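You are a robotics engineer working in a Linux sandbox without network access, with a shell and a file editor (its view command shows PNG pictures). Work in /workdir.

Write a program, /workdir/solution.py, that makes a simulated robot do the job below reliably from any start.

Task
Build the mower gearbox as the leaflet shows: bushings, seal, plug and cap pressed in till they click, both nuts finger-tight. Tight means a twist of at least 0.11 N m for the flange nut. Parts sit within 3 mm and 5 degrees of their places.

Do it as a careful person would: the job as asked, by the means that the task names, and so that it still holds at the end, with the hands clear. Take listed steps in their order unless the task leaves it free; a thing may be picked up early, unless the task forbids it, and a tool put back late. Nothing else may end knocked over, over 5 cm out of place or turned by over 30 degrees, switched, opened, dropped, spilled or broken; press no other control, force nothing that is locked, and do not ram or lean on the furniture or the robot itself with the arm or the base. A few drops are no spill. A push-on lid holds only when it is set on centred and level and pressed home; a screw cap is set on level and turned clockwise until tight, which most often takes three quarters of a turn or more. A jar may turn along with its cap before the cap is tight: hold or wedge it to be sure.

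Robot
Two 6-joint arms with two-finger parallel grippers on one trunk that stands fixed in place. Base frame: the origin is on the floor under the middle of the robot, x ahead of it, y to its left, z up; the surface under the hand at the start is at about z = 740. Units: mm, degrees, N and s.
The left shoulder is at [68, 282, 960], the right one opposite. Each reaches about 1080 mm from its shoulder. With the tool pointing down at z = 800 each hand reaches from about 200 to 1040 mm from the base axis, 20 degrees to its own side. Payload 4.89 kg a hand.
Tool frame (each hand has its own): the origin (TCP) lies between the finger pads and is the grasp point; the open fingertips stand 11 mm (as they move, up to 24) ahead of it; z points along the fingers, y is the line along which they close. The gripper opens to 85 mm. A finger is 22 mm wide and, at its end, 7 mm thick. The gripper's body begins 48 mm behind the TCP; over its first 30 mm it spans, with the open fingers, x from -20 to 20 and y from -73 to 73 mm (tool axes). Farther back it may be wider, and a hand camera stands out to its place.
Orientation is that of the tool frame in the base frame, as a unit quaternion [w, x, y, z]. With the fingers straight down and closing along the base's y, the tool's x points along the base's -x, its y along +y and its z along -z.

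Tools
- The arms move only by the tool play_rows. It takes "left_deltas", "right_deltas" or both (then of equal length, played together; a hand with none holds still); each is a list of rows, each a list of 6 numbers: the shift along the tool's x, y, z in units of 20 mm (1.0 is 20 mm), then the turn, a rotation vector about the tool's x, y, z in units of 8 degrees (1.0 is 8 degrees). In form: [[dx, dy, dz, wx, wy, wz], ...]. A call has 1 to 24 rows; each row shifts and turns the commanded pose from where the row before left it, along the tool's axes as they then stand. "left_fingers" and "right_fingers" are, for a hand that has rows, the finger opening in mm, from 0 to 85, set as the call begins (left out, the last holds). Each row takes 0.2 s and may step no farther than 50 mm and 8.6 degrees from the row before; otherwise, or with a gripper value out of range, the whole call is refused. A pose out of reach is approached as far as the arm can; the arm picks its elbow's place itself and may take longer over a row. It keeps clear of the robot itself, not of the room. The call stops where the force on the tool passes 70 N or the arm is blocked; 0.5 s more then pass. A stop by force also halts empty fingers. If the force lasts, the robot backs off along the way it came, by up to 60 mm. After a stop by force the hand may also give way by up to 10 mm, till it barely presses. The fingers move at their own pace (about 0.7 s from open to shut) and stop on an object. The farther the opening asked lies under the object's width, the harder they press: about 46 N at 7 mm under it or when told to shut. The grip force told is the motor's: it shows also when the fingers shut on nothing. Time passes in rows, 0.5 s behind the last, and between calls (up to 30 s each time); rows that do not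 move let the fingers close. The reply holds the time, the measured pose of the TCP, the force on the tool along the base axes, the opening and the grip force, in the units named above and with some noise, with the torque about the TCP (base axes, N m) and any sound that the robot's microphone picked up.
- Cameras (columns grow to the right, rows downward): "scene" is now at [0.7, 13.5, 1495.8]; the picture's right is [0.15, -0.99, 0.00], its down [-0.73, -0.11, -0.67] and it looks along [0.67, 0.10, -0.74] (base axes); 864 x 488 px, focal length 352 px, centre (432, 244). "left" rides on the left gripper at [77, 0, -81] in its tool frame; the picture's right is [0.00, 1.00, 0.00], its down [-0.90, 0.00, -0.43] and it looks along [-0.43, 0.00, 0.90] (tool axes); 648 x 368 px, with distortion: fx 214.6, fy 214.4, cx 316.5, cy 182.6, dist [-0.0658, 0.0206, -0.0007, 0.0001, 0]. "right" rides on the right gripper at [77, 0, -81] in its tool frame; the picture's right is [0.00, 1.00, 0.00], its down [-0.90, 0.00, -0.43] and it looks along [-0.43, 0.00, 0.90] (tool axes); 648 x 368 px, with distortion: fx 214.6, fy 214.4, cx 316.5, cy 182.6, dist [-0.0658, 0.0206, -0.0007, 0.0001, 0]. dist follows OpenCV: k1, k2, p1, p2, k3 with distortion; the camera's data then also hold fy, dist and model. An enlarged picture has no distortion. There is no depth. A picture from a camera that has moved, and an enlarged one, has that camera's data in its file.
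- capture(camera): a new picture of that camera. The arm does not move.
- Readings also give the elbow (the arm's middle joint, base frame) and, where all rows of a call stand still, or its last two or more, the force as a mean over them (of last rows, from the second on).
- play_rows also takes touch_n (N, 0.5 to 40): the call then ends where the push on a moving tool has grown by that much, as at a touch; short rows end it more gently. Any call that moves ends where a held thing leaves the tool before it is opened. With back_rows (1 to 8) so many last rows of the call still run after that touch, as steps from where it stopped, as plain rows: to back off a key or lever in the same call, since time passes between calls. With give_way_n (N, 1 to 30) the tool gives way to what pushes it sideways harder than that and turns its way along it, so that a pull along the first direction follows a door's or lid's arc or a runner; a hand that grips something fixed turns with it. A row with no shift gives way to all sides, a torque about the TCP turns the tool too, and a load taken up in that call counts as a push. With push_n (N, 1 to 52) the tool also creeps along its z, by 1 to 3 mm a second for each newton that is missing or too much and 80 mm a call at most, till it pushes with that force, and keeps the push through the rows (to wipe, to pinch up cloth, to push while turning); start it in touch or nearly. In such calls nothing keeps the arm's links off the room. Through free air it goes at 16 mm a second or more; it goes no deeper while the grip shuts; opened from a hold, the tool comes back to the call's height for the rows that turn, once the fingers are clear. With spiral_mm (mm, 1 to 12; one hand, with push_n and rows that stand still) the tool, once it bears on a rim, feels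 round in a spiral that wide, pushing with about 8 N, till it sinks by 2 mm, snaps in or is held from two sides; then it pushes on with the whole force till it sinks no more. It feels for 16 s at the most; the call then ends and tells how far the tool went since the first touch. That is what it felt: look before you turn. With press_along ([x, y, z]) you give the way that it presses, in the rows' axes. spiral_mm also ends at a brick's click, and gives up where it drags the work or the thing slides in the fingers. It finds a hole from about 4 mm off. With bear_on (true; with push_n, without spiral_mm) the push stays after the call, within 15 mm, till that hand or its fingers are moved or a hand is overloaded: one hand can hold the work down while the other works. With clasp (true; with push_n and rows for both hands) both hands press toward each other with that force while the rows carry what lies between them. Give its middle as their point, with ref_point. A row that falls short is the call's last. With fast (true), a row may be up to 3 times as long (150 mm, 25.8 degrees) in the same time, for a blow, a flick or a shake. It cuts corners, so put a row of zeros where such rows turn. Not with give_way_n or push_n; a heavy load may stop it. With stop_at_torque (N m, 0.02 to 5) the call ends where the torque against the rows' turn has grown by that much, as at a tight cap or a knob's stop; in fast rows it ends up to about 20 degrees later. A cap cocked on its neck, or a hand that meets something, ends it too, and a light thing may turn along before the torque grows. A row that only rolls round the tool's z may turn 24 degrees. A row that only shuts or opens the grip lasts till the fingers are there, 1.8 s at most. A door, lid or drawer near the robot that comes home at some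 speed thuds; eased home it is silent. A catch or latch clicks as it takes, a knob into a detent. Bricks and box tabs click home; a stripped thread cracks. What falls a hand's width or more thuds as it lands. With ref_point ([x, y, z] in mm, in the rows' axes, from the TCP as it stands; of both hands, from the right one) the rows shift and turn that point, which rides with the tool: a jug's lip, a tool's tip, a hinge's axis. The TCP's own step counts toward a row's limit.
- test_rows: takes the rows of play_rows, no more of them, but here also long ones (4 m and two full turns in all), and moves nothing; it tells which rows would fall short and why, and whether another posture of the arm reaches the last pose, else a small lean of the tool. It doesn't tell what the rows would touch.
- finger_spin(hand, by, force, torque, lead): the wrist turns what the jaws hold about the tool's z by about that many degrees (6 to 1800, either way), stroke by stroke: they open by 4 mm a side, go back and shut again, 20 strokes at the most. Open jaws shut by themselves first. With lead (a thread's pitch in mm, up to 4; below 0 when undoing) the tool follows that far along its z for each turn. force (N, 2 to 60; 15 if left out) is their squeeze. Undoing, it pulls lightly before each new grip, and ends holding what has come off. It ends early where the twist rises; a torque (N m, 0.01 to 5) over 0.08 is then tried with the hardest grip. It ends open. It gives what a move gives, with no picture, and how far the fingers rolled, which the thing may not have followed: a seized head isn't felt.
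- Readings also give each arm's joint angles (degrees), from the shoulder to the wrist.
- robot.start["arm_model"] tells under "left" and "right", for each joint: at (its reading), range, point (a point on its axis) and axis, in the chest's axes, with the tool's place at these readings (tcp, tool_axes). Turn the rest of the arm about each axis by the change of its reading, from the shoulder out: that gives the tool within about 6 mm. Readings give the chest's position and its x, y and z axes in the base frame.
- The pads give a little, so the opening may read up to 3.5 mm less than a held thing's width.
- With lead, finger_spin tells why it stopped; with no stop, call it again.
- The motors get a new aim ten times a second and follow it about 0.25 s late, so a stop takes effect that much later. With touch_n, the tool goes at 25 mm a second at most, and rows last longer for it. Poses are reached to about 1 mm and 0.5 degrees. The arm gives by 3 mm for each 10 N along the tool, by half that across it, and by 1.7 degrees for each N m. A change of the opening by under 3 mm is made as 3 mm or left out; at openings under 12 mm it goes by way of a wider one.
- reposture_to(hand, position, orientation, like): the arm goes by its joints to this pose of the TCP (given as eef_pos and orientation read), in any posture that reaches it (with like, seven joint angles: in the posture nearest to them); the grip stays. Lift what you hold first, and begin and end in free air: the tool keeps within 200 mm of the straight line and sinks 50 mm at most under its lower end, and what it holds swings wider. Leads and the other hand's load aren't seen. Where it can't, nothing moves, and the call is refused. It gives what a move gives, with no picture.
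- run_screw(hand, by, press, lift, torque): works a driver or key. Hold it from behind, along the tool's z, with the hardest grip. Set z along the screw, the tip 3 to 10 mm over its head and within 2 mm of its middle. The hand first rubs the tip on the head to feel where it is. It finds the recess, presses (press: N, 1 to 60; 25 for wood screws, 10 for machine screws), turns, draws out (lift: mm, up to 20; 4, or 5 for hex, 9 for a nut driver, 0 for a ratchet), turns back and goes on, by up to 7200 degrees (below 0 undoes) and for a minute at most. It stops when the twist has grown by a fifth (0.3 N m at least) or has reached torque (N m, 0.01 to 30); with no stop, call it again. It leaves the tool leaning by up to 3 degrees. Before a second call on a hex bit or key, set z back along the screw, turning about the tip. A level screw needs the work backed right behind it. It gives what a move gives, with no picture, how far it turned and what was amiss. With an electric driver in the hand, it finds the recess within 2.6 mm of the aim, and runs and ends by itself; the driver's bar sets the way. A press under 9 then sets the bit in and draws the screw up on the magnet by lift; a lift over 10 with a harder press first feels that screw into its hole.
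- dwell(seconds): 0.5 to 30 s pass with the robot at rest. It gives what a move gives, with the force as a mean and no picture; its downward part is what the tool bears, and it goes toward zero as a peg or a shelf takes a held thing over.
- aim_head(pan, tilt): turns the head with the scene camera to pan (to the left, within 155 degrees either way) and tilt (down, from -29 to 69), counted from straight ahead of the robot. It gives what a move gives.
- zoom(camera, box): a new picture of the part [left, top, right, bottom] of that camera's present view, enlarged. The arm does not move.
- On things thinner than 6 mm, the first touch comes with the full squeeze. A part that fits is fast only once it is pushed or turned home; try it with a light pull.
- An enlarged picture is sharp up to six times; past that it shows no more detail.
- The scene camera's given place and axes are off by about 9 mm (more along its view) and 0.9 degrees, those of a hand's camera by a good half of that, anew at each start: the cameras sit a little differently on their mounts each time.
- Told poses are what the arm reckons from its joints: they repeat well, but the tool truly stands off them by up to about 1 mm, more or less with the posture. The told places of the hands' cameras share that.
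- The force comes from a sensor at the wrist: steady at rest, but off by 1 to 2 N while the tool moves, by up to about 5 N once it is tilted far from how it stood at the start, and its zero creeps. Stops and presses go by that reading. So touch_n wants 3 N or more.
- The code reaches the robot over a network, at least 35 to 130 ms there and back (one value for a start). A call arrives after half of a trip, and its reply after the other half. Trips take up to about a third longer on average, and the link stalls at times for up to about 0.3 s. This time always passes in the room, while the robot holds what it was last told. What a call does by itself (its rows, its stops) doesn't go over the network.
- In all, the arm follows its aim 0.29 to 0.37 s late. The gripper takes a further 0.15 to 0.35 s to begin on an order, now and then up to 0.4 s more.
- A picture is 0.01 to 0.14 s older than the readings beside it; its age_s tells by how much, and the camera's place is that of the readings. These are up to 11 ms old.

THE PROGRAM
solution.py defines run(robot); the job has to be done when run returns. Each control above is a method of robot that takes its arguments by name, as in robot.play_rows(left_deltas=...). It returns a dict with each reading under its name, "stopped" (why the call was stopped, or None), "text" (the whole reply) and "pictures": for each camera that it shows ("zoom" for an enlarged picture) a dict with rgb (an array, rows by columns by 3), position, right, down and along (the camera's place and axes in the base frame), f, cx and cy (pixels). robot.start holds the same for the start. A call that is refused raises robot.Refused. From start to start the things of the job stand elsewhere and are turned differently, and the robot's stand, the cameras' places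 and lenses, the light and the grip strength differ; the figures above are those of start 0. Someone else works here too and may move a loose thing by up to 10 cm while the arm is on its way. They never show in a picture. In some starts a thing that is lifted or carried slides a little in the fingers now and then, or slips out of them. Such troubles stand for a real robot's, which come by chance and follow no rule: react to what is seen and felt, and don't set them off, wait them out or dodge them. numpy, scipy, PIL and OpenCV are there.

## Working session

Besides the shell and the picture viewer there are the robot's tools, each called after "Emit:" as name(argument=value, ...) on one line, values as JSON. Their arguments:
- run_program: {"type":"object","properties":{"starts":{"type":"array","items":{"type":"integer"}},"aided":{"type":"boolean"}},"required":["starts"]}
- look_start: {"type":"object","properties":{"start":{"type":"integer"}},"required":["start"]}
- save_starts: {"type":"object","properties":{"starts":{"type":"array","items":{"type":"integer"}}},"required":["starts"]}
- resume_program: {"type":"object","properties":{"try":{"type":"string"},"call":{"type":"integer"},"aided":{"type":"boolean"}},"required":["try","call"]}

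Start 0 reads:
time: 0.0
left_eef_pos: [517.5, 313.4, 1013.0]
left_orientation: [0.0, 0.0, 1.0, 0.0]
left_ft_force: [0.0, 0.0, 0.0]
left_moment: [0.0, 0.0, 0.0]
left_gripper_width: 85.1
left_grip_force: 0.1
left_joint angles: [-3.5, -2.7, 0.0, 112.0, 109.3, 90.0, -3.5]
left_elbow: [41.2, 412.0, 1384.8]
right_eef_pos: [558.1, -49.9, 1023.7]
right_orientation: [0.0, 0.0, 1.0, 0.0]
right_ft_force: [0.0, 0.0, 0.0]
right_moment: [0.0, 0.0, 0.0]
right_gripper_width: 85.1
right_grip_force: 0.1
right_joint angles: [24.1, 17.4, 0.0, 87.4, 104.8, 90.0, 24.2]
right_elbow: [173.0, -362.0, 1366.0]
chest position: [0.1, -0.0, 960.0]
chest axes: [[1.0, -0.0002, 0.0], [0.0002, 1.0, 0.0], [0.0, 0.0, 1.0]]
head pan, tilt: [8.9, 47.7]
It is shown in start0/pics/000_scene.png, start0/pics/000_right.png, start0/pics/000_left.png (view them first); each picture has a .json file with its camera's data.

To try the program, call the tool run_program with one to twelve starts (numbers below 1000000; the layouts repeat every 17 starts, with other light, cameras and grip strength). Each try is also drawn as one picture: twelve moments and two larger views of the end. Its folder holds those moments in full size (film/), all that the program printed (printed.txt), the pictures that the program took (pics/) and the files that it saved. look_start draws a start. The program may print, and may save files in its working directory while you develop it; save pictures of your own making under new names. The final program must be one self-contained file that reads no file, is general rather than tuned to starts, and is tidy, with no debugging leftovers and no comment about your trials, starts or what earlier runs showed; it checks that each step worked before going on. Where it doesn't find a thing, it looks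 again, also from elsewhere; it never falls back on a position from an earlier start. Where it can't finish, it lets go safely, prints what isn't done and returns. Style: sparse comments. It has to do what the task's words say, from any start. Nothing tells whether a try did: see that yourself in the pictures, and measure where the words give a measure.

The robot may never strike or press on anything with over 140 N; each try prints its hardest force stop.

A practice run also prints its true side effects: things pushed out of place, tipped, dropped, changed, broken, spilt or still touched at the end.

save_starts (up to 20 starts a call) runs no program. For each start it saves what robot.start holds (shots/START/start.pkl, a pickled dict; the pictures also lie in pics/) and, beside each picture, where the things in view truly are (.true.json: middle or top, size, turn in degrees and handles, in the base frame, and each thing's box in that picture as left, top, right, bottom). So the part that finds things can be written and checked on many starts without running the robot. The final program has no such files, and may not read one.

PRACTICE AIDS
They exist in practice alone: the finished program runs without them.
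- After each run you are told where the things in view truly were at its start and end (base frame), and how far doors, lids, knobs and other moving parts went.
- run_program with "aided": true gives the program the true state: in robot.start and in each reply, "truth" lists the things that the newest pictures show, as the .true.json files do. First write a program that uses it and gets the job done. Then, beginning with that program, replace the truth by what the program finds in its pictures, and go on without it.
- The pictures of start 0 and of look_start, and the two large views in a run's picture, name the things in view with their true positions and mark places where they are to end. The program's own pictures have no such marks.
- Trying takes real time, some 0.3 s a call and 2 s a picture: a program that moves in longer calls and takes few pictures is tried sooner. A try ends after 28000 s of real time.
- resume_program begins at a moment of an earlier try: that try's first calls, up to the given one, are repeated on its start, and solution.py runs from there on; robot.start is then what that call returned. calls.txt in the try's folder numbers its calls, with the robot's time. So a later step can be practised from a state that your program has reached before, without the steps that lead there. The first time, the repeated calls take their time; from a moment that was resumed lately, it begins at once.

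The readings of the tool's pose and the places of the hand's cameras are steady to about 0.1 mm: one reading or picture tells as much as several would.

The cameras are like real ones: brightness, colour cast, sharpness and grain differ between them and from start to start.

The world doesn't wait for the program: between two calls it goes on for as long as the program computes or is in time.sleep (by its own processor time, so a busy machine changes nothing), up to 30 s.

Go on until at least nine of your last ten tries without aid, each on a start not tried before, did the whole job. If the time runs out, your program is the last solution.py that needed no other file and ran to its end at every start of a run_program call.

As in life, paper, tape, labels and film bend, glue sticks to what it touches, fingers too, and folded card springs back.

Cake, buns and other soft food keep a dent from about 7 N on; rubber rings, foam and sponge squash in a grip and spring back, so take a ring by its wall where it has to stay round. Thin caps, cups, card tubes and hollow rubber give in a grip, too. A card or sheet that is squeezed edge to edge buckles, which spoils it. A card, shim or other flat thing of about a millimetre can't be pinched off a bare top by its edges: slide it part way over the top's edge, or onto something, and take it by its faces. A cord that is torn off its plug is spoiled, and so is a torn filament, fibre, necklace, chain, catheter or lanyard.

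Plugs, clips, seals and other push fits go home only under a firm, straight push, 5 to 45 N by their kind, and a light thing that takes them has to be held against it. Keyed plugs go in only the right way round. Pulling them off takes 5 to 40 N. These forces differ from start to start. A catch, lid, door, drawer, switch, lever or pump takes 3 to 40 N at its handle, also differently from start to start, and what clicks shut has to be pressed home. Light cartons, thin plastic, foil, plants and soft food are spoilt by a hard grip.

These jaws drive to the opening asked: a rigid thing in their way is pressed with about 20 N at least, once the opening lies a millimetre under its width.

```bash
cd /workdir; ls -laR . | head -50; cat start0/pics/*.json; nproc; free -g; python3 -c "import cv2, scipy, numpy; print(cv2.__version__, scipy.__version__, numpy.__version__)"
```

```text
.:
total 16
drwxr-xr-x  4 agent agent 4096 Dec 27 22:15 .
drwxr-xr-x 22 root  root  4096 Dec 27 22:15 ..
drwxr-xr-x  2 agent agent 4096 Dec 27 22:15 pics
drwxr-xr-x  3 agent agent 4096 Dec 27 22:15 start0

./pics:
total 8
drwxr-xr-x 2 agent agent 4096 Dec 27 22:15 .
drwxr-xr-x 4 agent agent 4096 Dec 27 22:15 ..

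./start0:
total 12
drwxr-xr-x 3 agent agent 4096 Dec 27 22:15 .
drwxr-xr-x 4 agent agent 4096 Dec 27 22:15 ..
drwxr-xr-x 2 agent agent 4096 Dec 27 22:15 pics

./start0/pics:
total 1256
drwxr-xr-x 2 agent agent   4096 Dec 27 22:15 .
drwxr-xr-x 3 agent agent   4096 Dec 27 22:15 ..
-rw-r--r-- 1 agent agent    273 Jan  1  1970 000_left.json
-rw-r--r-- 1 agent agent 374092 Jan  1  1970 000_left.png
-rw-r--r-- 1 agent agent    274 Jan  1  1970 000_right.json
-rw-r--r-- 1 agent agent 305305 Jan  1  1970 000_right.png
-rw-r--r-- 1 agent agent    193 Jan  1  1970 000_scene.json
-rw-r--r-- 1 agent agent 581288 Jan  1  1970 000_scene.png
{"position": [442.0, 314.1, 1094.5], "right": [0.0015, 1.0, -0.0009], "down": [0.9021, -0.001, 0.4316], "along": [0.4316, -0.0014, -0.9021], "f": 214.6, "cx": 316.5, "cy": 182.6, "fy": 214.4, "dist": [-0.0658, 0.0206, -0.0007, 0.0001, 0], "model": "radial", "age_s": 0.033}{"position": [482.5, -50.3, 1104.8], "right": [0.0015, 1.0, -0.0002], "down": [0.9021, -0.0013, 0.4314], "along": [0.4314, -0.0009, -0.9021], "f": 214.6, "cx": 316.5, "cy": 182.6, "fy": 214.4, "dist": [-0.0658, 0.0206, -0.0007, 0.0001, 0], "model": "radial", "age_s": 0.045}{"position": [0.7, 13.5, 1495.8], "right": [0.1539, -0.9881, 0.0], "down": [-0.7306, -0.1138, -0.6732], "along": [0.6652, 0.1036, -0.7394], "f": 351.6, "cx": 432.0, "cy": 244.0, "age_s": 0.029}2
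               total        used        free      shared  buff/cache   available
Mem:               3           0           3           0           0           3
Swap:              0           0           0
4.12.0 1.16.1 2.3.5
```

View /workdir/start0/pics/000_scene.png

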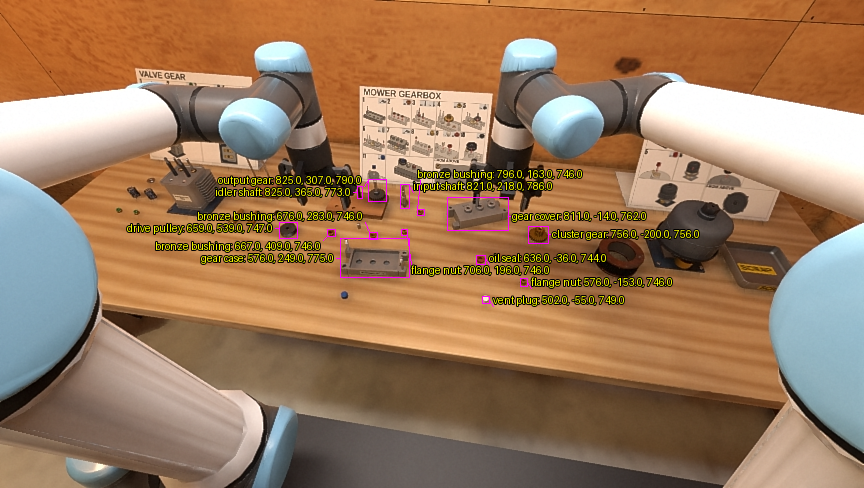

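View /workdir/start0/pics/000_right.png

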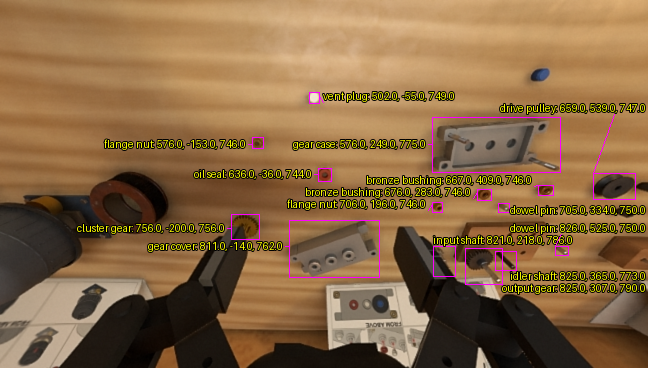

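View /workdir/start0/pics/000_left.png

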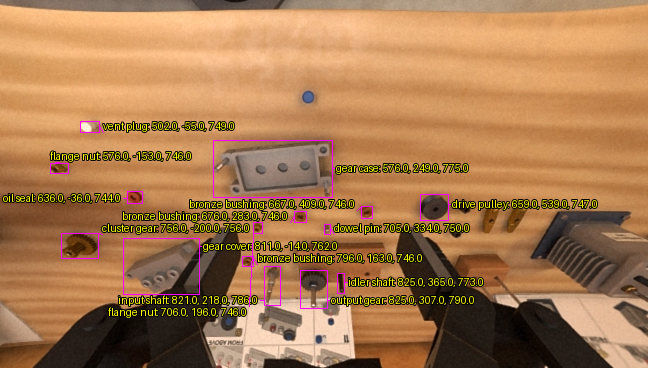

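```bash
cd /workdir; cat > solution.py <<'EOF'
import numpy as np, cv2
def run(robot):
    print(robot.start.keys())
    print(robot.start['text'])
    print(robot.start.get('truth'))
    print(robot.start['arm_model'])
    for i,box in enumerate([[355,80,500,185],[355,82,430,135],[425,82,500,135],[355,125,430,185],[425,125,500,185],[320,225,430,285],[430,185,560,245],[320,165,440,245]]):
        r = robot.zoom(camera='scene', box=box)
        p = r['pictures']['zoom']
        print({k:(v if k!='rgb' else v.shape) for k,v in p.items()})
    print(r['text'])
EOF
```

```text
(no output)
```

Emit:
run_program(starts=[0], aided=true)

```text
start 0: the program ran to its end; ended at 1 s after 8 calls; force stops 0; side effects: none; picture: runs/001_start0/film.png
truly, at the start (base frame, mm): gear case middle [576.0, 249.0, 775.0], turned -85.0 degrees; input shaft middle [821.0, 218.0, 786.0], turned -161.0 degrees; idler shaft middle [825.0, 365.0, 773.0], turned -90.0 degrees; cluster gear middle [756.0, -200.0, 756.0], turned 165.0 degrees; output gear middle [825.0, 307.0, 790.0], turned -90.0 degrees; dowel pin middle [826.0, 525.0, 750.0], turned 39.0 degrees; dowel pin middle [705.0, 334.0, 750.0], turned -40.0 degrees; gear cover middle [811.0, -14.0, 762.0], turned 115.0 degrees; drive pulley middle [659.0, 539.0, 747.0], turned -35.0 degrees; bronze bushing middle [676.0, 283.0, 746.0], turned 116.0 degrees; bronze bushing middle [796.0, 163.0, 746.0], turned -30.0 degrees; bronze bushing middle [667.0, 409.0, 746.0], turned -155.0 degrees; flange nut middle [706.0, 196.0, 746.0], turned -11.0 degrees; flange nut middle [576.0, -153.0, 746.0], turned 65.0 degrees; oil seal middle [636.0, -36.0, 744.0], turned -114.0 degrees; vent plug middle [502.0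, -55.0, 749.0], turned 111.0 degrees
truly, at the end (base frame, mm): gear case middle [576.0, 249.0, 775.0], turned -85.0 degrees; input shaft middle [821.0, 218.0, 786.0], turned -161.0 degrees; idler shaft middle [825.0, 365.0, 773.0], turned -90.0 degrees; cluster gear middle [756.0, -200.0, 756.0], turned 165.0 degrees; output gear middle [825.0, 307.0, 790.0], turned -90.0 degrees; dowel pin middle [826.0, 525.0, 750.0], turned 39.0 degrees; dowel pin middle [705.0, 334.0, 750.0], turned -40.0 degrees; gear cover middle [811.0, -14.0, 762.0], turned 115.0 degrees; drive pulley middle [659.0, 539.0, 747.0], turned -35.0 degrees; bronze bushing middle [676.0, 283.0, 746.0], turned 116.0 degrees; bronze bushing middle [796.0, 163.0, 746.0], turned -30.0 degrees; bronze bushing middle [667.0, 409.0, 746.0], turned -155.0 degrees; flange nut middle [706.0, 196.0, 746.0], turned -11.0 degrees; flange nut middle [576.0, -153.0, 746.0], turned 65.0 degrees; oil seal middle [636.0, -36.0, 744.0], turned -114.0 degrees; vent plug middle [502.0, -55.0, 749.0], turned 111.0 degrees
.0], [0.0, 0.0, 0.0], [-0.4089, 0.9126, 0.0], [0.4089, -0.9126, 0.0], [-0.9126, -0.4089, -0.0003], [0.0001, 0.0004, -1.0]], 'slides': [False, False, False, False, False, False, False], 'tcp': [558.3, -49.8, 63.7], 'tool_axes': [[-1.0, 0.0005, -0.0001], [0.0005, 1.0, 0.0004], [0.0001, 0.0004, -1.0]]}}
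{'position': array([7.0000e-01, 1.3500e+01, 1.4958e+03]), 'right': array([ 0.1541, -0.9881,  0.    ]), 'down': array([-0.7306, -0.1139, -0.6732]), 'along': array([ 0.6652,  0.1037, -0.7395]), 'f': 1633.9, 'cx': 452.9, 'cy': 762.2, 'age_s': 0.022, 'rgb': (488, 864, 3)}
{'position': array([7.0000e-01, 1.3500e+01, 1.4958e+03]), 'right': array([ 0.1541, -0.9881,  0.    ]), 'down': array([-0.7306, -0.114 , -0.6732]), 'along': array([ 0.6652,  0.1038, -0.7394]), 'f': 3237.0, 'cx': 795.7, 'cy': 1491.6, 'age_s': 0.025, 'rgb': (488, 864, 3)}
{'position': array([7.0000e-01, 1.3500e+01, 1.4958e+03]), 'right': array([ 0.1541, -0.9881,  0.    ]), 'down': array([-0.7306, -0.114 , -0.6732]), 'along': array([ 0.6652,  0.1038, -0.7394]), 'f': 3237.0, 'cx': 151.2, 'cy': 1491.6, 'age_s': 0.048, 'rgb': (488, 864, 3)}
{'position': array([7.0000e-01, 1.3500e+01, 1.4958e+03]), 'right': array([ 0.1541, -0.9881,  0.    ]), 'down': array([-0.7306, -0.114 , -0.6732]), 'along': array([ 0.6652,  0.1038, -0.7394]), 'f': 2859.3, 'cx': 753.3, 'cy': 967.9, 'age_s': 0.041, 'rgb': (488, 864, 3)}
{'position': array([7.0000e-01, 1.3500e+01, 1.4958e+03]), 'right': array([ 0.1541, -0.9881,  0.    ]), 'down': array([-0.7306, -0.114 , -0.6732]), 'along': array([ 0.6652,  0.1038, -0.7395]), 'f': 2859.3, 'cx': 183.9, 'cy': 967.9, 'age_s': 0.021, 'rgb': (488, 864, 3)}
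{'position': array([7.0000e-01, 1.3500e+01, 1.4958e+03]), 'right': array([ 0.1541, -0.9881,  0.    ]), 'down': array([-0.7306, -0.114 , -0.6732]), 'along': array([ 0.6652,  0.1038, -0.7394]), 'f': 2761.3, 'cx': 879.7, 'cy': 157.6, 'age_s': 0.024, 'rgb': (488, 864, 3)}
{'position': array([7.0000e-01, 1.3500e+01, 1.4958e+03]), 'right': array([ 0.1541, -0.9881,  0.    ]), 'down': array([-0.7306, -0.114 , -0.6732]), 'along': array([ 0.6652,  0.1038, -0.7394]), 'f': 2336.5, 'cx': 13.3, 'cy': 436.7, 'age_s': 0.027, 'rgb': (488, 864, 3)}
{'position': array([7.0000e-01, 1.3500e+01, 1.4958e+03]), 'right': array([ 0.1541, -0.9881,  0.    ]), 'down': array([-0.7306, -0.114 , -0.6732]), 'along': array([ 0.6652,  0.1038, -0.7394]), 'f': 2144.5, 'cx': 749.2, 'cy': 481.9, 'age_s': 0.03, 'rgb': (488, 864, 3)}
6.10 times; it has an f, cx and cy of its own
```

Emit:
save_starts(starts=[0,1,2,3,4,5,6,7,8,9,10,11,12,13,14,15,16])

```text
shots/0: start.pkl, pics/000_scene.true.json, pics/000_right.true.json, pics/000_left.true.json
shots/1: start.pkl, pics/000_scene.true.json, pics/000_right.true.json, pics/000_left.true.json
shots/2: start.pkl, pics/000_scene.true.json, pics/000_right.true.json, pics/000_left.true.json
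shots/3: start.pkl, pics/000_scene.true.json, pics/000_right.true.json, pics/000_left.true.json
shots/4: start.pkl, pics/000_scene.true.json, pics/000_right.true.json, pics/000_left.true.json
shots/5: start.pkl, pics/000_scene.true.json, pics/000_right.true.json, pics/000_left.true.json
shots/6: start.pkl, pics/000_scene.true.json, pics/000_right.true.json, pics/000_left.true.json
shots/7: start.pkl, pics/000_scene.true.json, pics/000_right.true.json, pics/000_left.true.json
shots/8: start.pkl, pics/000_scene.true.json, pics/000_right.true.json, pics/000_left.true.json
shots/9: start.pkl, pics/000_scene.true.json, pics/000_right.true.json, pics/000_left.true.json
shots/10: start.pkl, pics/000_scene.true.json, pics/000_right.true.json, pics/000_left.true.json
shots/11: start.pkl, pics/000_scene.true.json, pics/000_right.true.json, pics/000_left.true.json
shots/12: start.pkl, pics/000_scene.true.json, pics/000_right.true.json, pics/000_left.true.json
shots/13: start.pkl, pics/000_scene.true.json, pics/000_right.true.json, pics/000_left.true.json
shots/14: start.pkl, pics/000_scene.true.json, pics/000_right.true.json, pics/000_left.true.json
shots/15: start.pkl, pics/000_scene.true.json, pics/000_right.true.json, pics/000_left.true.json
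shots/16: start.pkl, pics/000_scene.true.json, pics/000_right.true.json, pics/000_left.true.json
```

```bash
cd /workdir; ls -R runs/001_start0; cat runs/001_start0/printed.txt | cut -c1-6000; cat shots/0/pics/000_scene.true.json; ls -R shots/0
```

```text
runs/001_start0:
calls.txt
film
film.png
pics
printed.txt
solution.py

runs/001_start0/film:
00_0s.png
01_0s.png
02_0s.png
03_0s.png
04_0s.png
05_0s.png
06_1s.png
07_1s.png
08_1s.png
09_1s.png
10_1s.png
11_1s.png

runs/001_start0/pics:
000_left.json
000_left.png
000_right.json
000_right.png
000_scene.json
000_scene.png
001_zoom.json
001_zoom.png
002_zoom.json
002_zoom.png
003_zoom.json
003_zoom.png
004_zoom.json
004_zoom.png
005_zoom.json
005_zoom.png
006_zoom.json
006_zoom.png
007_zoom.json
007_zoom.png
008_zoom.json
008_zoom.png
dict_keys(['stopped', 'text', 'time', 'left_eef_pos', 'left_orientation', 'left_ft_force', 'left_moment', 'left_gripper_width', 'left_grip_force', 'left_joint angles', 'left_elbow', 'right_eef_pos', 'right_orientation', 'right_ft_force', 'right_moment', 'right_gripper_width', 'right_grip_force', 'right_joint angles', 'right_elbow', 'chest position', 'chest axes', 'head pan, tilt', 'truth', 'pictures', 'arm_model'])
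time: 0.0
left_eef_pos: [517.5, 313.4, 1013.0]
left_orientation: [0.0, 0.0, 1.0, 0.0]
left_ft_force: [0.0, 0.0, 0.0]
left_moment: [0.0, 0.0, 0.0]
left_gripper_width: 85.1
left_grip_force: 0.1
left_joint angles: [-3.5, -2.7, 0.0, 112.0, 109.3, 90.0, -3.5]
left_elbow: [41.2, 412.0, 1384.8]
right_eef_pos: [558.1, -49.9, 1023.7]
right_orientation: [0.0, 0.0, 1.0, 0.0]
right_ft_force: [0.0, 0.0, 0.0]
right_moment: [0.0, 0.0, 0.0]
right_gripper_width: 85.1
right_grip_force: 0.1
right_joint angles: [24.1, 17.4, 0.0, 87.4, 104.8, 90.0, 24.2]
right_elbow: [173.0, -362.0, 1366.0]
chest position: [0.1, -0.0, 960.0]
chest axes: [[1.0, -0.0002, 0.0], [0.0002, 1.0, 0.0], [0.0, 0.0, 1.0]]
head pan, tilt: [8.9, 47.7]
[{'name': 'gear case', 'centre': [576.0, 249.0, 775.0], 'size': [175.0, 76.0, 71.0], 'yaw': -85.0, 'tilt': 0, 'foot_top_z': [740.0, 811.0]}, {'name': 'input shaft', 'centre': [821.0, 218.0, 786.0], 'size': [27.0, 27.0, 91.0], 'yaw': -161.0, 'tilt': 0, 'foot_top_z': [740.0, 831.0]}, {'name': 'idler shaft', 'centre': [825.0, 365.0, 773.0], 'size': [10.0, 10.0, 55.0], 'yaw': -90.0, 'tilt': 0, 'foot_top_z': [746.0, 801.0]}, {'name': 'cluster gear', 'centre': [756.0, -200.0, 756.0], 'size': [55.0, 55.0, 32.0], 'yaw': 165.0, 'tilt': 0, 'foot_top_z': [740.0, 772.0]}, {'name': 'output gear', 'centre': [825.0, 307.0, 790.0], 'size': [55.0, 55.0, 88.0], 'yaw': -90.0, 'tilt': 0, 'foot_top_z': [746.0, 834.0]}, {'name': 'dowel pin', 'centre': [826.0, 525.0, 750.0], 'size': [10.0, 10.0, 21.0], 'yaw': 39.0, 'tilt': 0, 'foot_top_z': [740.0, 761.0]}, {'name': 'dowel pin', 'centre': [705.0, 334.0, 750.0], 'size': [10.0, 10.0, 21.0], 'yaw': -40.0, 'tilt': 0, 'foot_top_z': [740.0, 761.0]}, {'name': 'gear cover', 'centre': [811.0, -14.0, 762.0], 'size': [175.0, 76.0, 45.0], 'yaw': 115.0, 'tilt':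 0, 'foot_top_z': [740.0, 785.0]}, {'name': 'drive pulley', 'centre': [659.0, 539.0, 747.0], 'size': [48.0, 48.0, 15.0], 'yaw': -35.0, 'tilt': 0, 'foot_top_z': [740.0, 755.0]}, {'name': 'bronze bushing', 'centre': [676.0, 283.0, 746.0], 'size': [22.0, 22.0, 12.0], 'yaw': 116.0, 'tilt': 0, 'foot_top_z': [740.0, 752.0]}, {'name': 'bronze bushing', 'centre': [796.0, 163.0, 746.0], 'size': [22.0, 22.0, 12.0], 'yaw': -30.0, 'tilt': 0, 'foot_top_z': [740.0, 752.0]}, {'name': 'bronze bushing', 'centre': [667.0, 409.0, 746.0], 'size': [22.0, 22.0, 12.0], 'yaw': -155.0, 'tilt': 0, 'foot_top_z': [740.0, 752.0]}, {'name': 'flange nut', 'centre': [706.0, 196.0, 746.0], 'size': [18.0, 18.0, 12.0], 'yaw': -11.0, 'tilt': 0, 'foot_top_z': [740.0, 752.0]}, {'name': 'flange nut', 'centre': [576.0, -153.0, 746.0], 'size': [18.0, 18.0, 12.0], 'yaw': 65.0, 'tilt': 0, 'foot_top_z': [740.0, 752.0]}, {'name': 'oil seal', 'centre': [636.0, -36.0, 744.0], 'size': [24.0, 24.0, 8.0], 'yaw': -114.0, 'tilt': 0, 'foot_top_z': [740.0, 748.0]}, {'name': 'vent plug', 'centre': [502.0, -55.0, 749.0], 'size': [16.0, 16.0, 18.0], 'yaw': 111.0, 'tilt': 0, 'foot_top_z': [740.0, 758.0]}]
{'left': {'at': [-3.48, -2.67, 0.0, 111.99, 109.33, 90.0, -3.5], 'range': [[-170.0, 170.0], [-95.0, 112.0], [0.0, 0.0], [2.0, 164.0], [-66.0, 273.0], [-170.0, 170.0], [-175.0, 175.0]], 'point': [[60.0, 420.0, 0.0], [68.4, 282.3, 0.0], [68.4, 282.3, 0.0], [40.6, 411.8, 424.5], [409.9, 434.3, 294.9], [417.6, 307.5, 294.9], [517.4, 313.6, 194.9]], 'axis': [[0.0, 0.0, -1.0], [-0.0607, 0.9982, 0.0], [0.0, 0.0, 0.0], [-0.0607, 0.9982, 0.0], [0.0607, -0.9982, 0.0], [0.9982, 0.0607, 0.0002], [-0.0002, 0.0, 1.0]], 'slides': [False, False, False, False, False, False, False], 'tcp': [517.5, 313.6, 52.8], 'tool_axes': [[-1.0, 0.0003, -0.0002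], [0.0003, 1.0, 0.0], [0.0002, 0.0, -1.0]]}, 'right': {'at': [24.14, 17.38, 0.0, 87.38, 104.78, 89.98, 24.17], 'range': [[-170.0, 170.0], [-95.0, 112.0], [0.0, 0.0], [2.0, 164.0], [-66.0, 273.0], [-170.0, 170.0], [-175.0, 175.0]], 'point': [[60.0, -420.0, 0.0], [3.6, -294.1, 0.0], [3.6, -294.1, 0.0], [173.0, -361.7, 405.6], [518.9, -206.7, 305.7], [467.0, -90.8, 305.7], [558.3, -49.9, 205.7]], 'axis': [[0.0, 0.0, 1.0], [-0.4089, 0.9126, 0.0], [0.0, 0.0, 0.0], [-0.4089, 0.9126, 0.0], [0.4089, -0.9126, 0.0], [-0.9126, -0.4089, -0.0003], [0.0001, 0.0004, -1.0]], 'slides': [False, False, False, False, False, False, False], 'tcp': [558.3, -49.8, 63.7], 'tool_axes': [[-1.0, 0.0005, -0.0001], [0.0005, 1.0, 0.0004], [0.0001, 0.0004, -1.0]]}}
{'position': array([7.0000e-01, 1.3500e+01, 1.4958e+03]), 'right': array([ 0.1541, -0.9881,  0.    ]), 'down': array([-0.7306, -0.1139, -0.6732]), 'along': array([ 0.6652,  0.1037, -0.7395]), 'f': 1633.9, 'cx': 452.9, 'cy': 762.2, 'age_s': 0.022, 'rgb': (488, 864, 3)}
{'position': array([7.0000e-01, 1.3500e+01, 1.4958e+03]), 'right': array([ 0.1541, -0.9881,  0.    ]), 'down': array([-0.7306, -0.114 , -0.6732]), 'along': array([ 0.6652,  0.1038, -0.7394]), 'f': 3237.0, 'cx': 795.7, 'cy': 1491.6, 'age_s': 0.025, 'rgb': (488, 864, 3)}
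{'position': array([7.0000e-01, 1.3500e+01, 1.4958e+03]), 'right': array([ 0.1541, -0.9881,  0.    ]), 'down': array([-0.7306, -0.114 , -0.6732]), 'along': array([ 0.6652,  0.1038, -0.7394]), 'f': 3237.0, 'cx': 151.2, 'cy': 1491.6, 'age_s': 0.048, 'rgb': (488, 864, 3)}
{'position': array([7.0000e-01, 1.3500e+01, 1.4958e+03]), 'right': array([ 0.1541, -0.9881,  0.    ]), 'down': array([-0.7306, -0.114 , -0.6732]), 'along': array([ 0.6652,  0.1038, -0.7394]), 'f': 2859.3, 'cx': 753.3, 'cy': 967.9, 'age_s': 0.041, 'rgb': (488, 864, 3)}
{'position': array([7.0000e-01, 1.3500e+01, 1.4958e+03]), 'right': array([ 0.1541, -0.9881,  0.    ]), 'down': array([-0.7306, -0.114 , -0.6732]), 'along': array([ 0.6652,  0.1038, -0.7395]), 'f': 2859.3, 'cx': 183.9, 'cy': 967.9, 'age_s': 0.021, 'rgb': (488, 864, 3)}
{'position': array([7.0000e-01, 1.3500e+01, 1.4958e+03]), 'right': array([ 0.1541, -0.9881,  0.    ]), 'down': array([-0.7306, -0.114 , -0.6732]), 'along': array([ 0.6652,  0.1038, -0.7394]), 'f': 2761.3, 'cx': 879.7, 'cy': 157.6, 'age_s': 0.024, 'rgb': (488, 864, 3)}
{'position': array([7.0000e-01, 1.3500e+01, 1.4958e+03]), 'right': array([ 0.1541, -0.9881,  0.    ]), 'down': array([-0.7306, -0.114 , -0.6732]), 'along': array([ 0.6652,  0.1038, -0.7394]), 'f': 2336.5, 'cx': 13.3, 'cy': 436.7, 'age_s': 0.027, 'rgb': (488, 864, 3)}
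{'position': array([7.0000e-01, 1.3500e+01, 1.4958e+03]), 'right': array([ 0.1541, -0.9881,  0.    ]), 'down': array([-0.7306, -0.114 , -0.6732]), 'along': array([ 0.6652,  0.1038, -0.7394]), 'f': 2144.5, 'cx': 749.2, 'cy': 481.9, 'age_s': 0.03, 'rgb': (488, 864, 3)}
6.10 times; it has an f, cx and cy of its own
{"time_s": 0.0, "things": [{"name": "gear case", "centre": [576.0, 249.0, 775.0], "size": [175.0, 76.0, 71.0], "yaw": -85.0, "tilt": 0, "foot_top_z": [740.0, 811.0], "box": [340, 238, 409, 277]}, {"name": "input shaft", "centre": [821.0, 218.0, 786.0], "size": [27.0, 27.0, 91.0], "yaw": -161.0, "tilt": 0, "foot_top_z": [740.0, 831.0], "box": [400, 184, 409, 208]}, {"name": "idler shaft", "centre": [825.0, 365.0, 773.0], "size": [10.0, 10.0, 55.0], "yaw": -90.0, "tilt": 0, "foot_top_z": [746.0, 801.0], "box": [357, 186, 362, 198]}, {"name": "cluster gear", "centre": [756.0, -200.0, 756.0], "size": [55.0, 55.0, 32.0], "yaw": 165.0, "tilt": 0, "foot_top_z": [740.0, 772.0], "box": [528, 226, 548, 243]}, {"name": "output gear", "centre": [825.0, 307.0, 790.0], "size": [55.0, 55.0, 88.0], "yaw": -90.0, "tilt": 0, "foot_top_z": [746.0, 834.0], "box": [368, 179, 386, 201]}, {"name": "dowel pin", "centre": [826.0, 525.0, 750.0], "size": [10.0, 10.0, 21.0], "yaw": 39.0, "tilt": 0, "foot_top_z": [740.0, 761.0]}, {"name": "dowel pin", "centre": [705.0, 334.0, 750.0], "size": [10.0, 10.0, 21.0], "yaw": -40.0, "tilt": 0, "foot_top_z": [740.0, 761.0]}, {"name": "gear cover", "centre": [811.0, -14.0, 762.0], "size": [175.0, 76.0, 45.0], "yaw": 115.0, "tilt": 0, "foot_top_z": [740.0, 785.0], "box": [447, 197, 508, 230]}, {"name": "drive pulley", "centre": [659.0, 539.0, 747.0], "size": [48.0, 48.0, 15.0], "yaw": -35.0, "tilt": 0, "foot_top_z": [740.0, 755.0], "box": [279, 222, 297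, 238]}, {"name": "bronze bushing", "centre": [676.0, 283.0, 746.0], "size": [22.0, 22.0, 12.0], "yaw": 116.0, "tilt": 0, "foot_top_z": [740.0, 752.0], "box": [369, 232, 377, 239]}, {"name": "bronze bushing", "centre": [796.0, 163.0, 746.0], "size": [22.0, 22.0, 12.0], "yaw": -30.0, "tilt": 0, "foot_top_z": [740.0, 752.0], "box": [417, 209, 424, 215]}, {"name": "bronze bushing", "centre": [667.0, 409.0, 746.0], "size": [22.0, 22.0, 12.0], "yaw": -155.0, "tilt": 0, "foot_top_z": [740.0, 752.0], "box": [327, 229, 335, 236]}, {"name": "flange nut", "centre": [706.0, 196.0, 746.0], "size": [18.0, 18.0, 12.0], "yaw": -11.0, "tilt": 0, "foot_top_z": [740.0, 752.0], "box": [401, 229, 407, 235]}, {"name": "flange nut", "centre": [576.0, -153.0, 746.0], "size": [18.0, 18.0, 12.0], "yaw": 65.0, "tilt": 0, "foot_top_z": [740.0, 752.0], "box": [520, 278, 527, 286]}, {"name": "oil seal", "centre": [636.0, -36.0, 744.0], "size": [24.0, 24.0, 8.0], "yaw": -114.0, "tilt": 0, "foot_top_z": [740.0, 748.0], "box": [476, 255, 485, 264]}, {"name": "vent plug", "centre": [502.0, -55.0, 749.0], "size": [16.0, 16.0, 18.0], "yaw": 111.0, "tilt": 0, "foot_top_z": [740.0, 758.0], "box": [482, 296, 489, 303]}]}shots/0:
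pics
start.pkl

shots/0/pics:
000_left.json
000_left.png
000_left.true.json
000_right.json
000_right.png
000_right.true.json
000_scene.json
000_scene.png
000_scene.true.json
```

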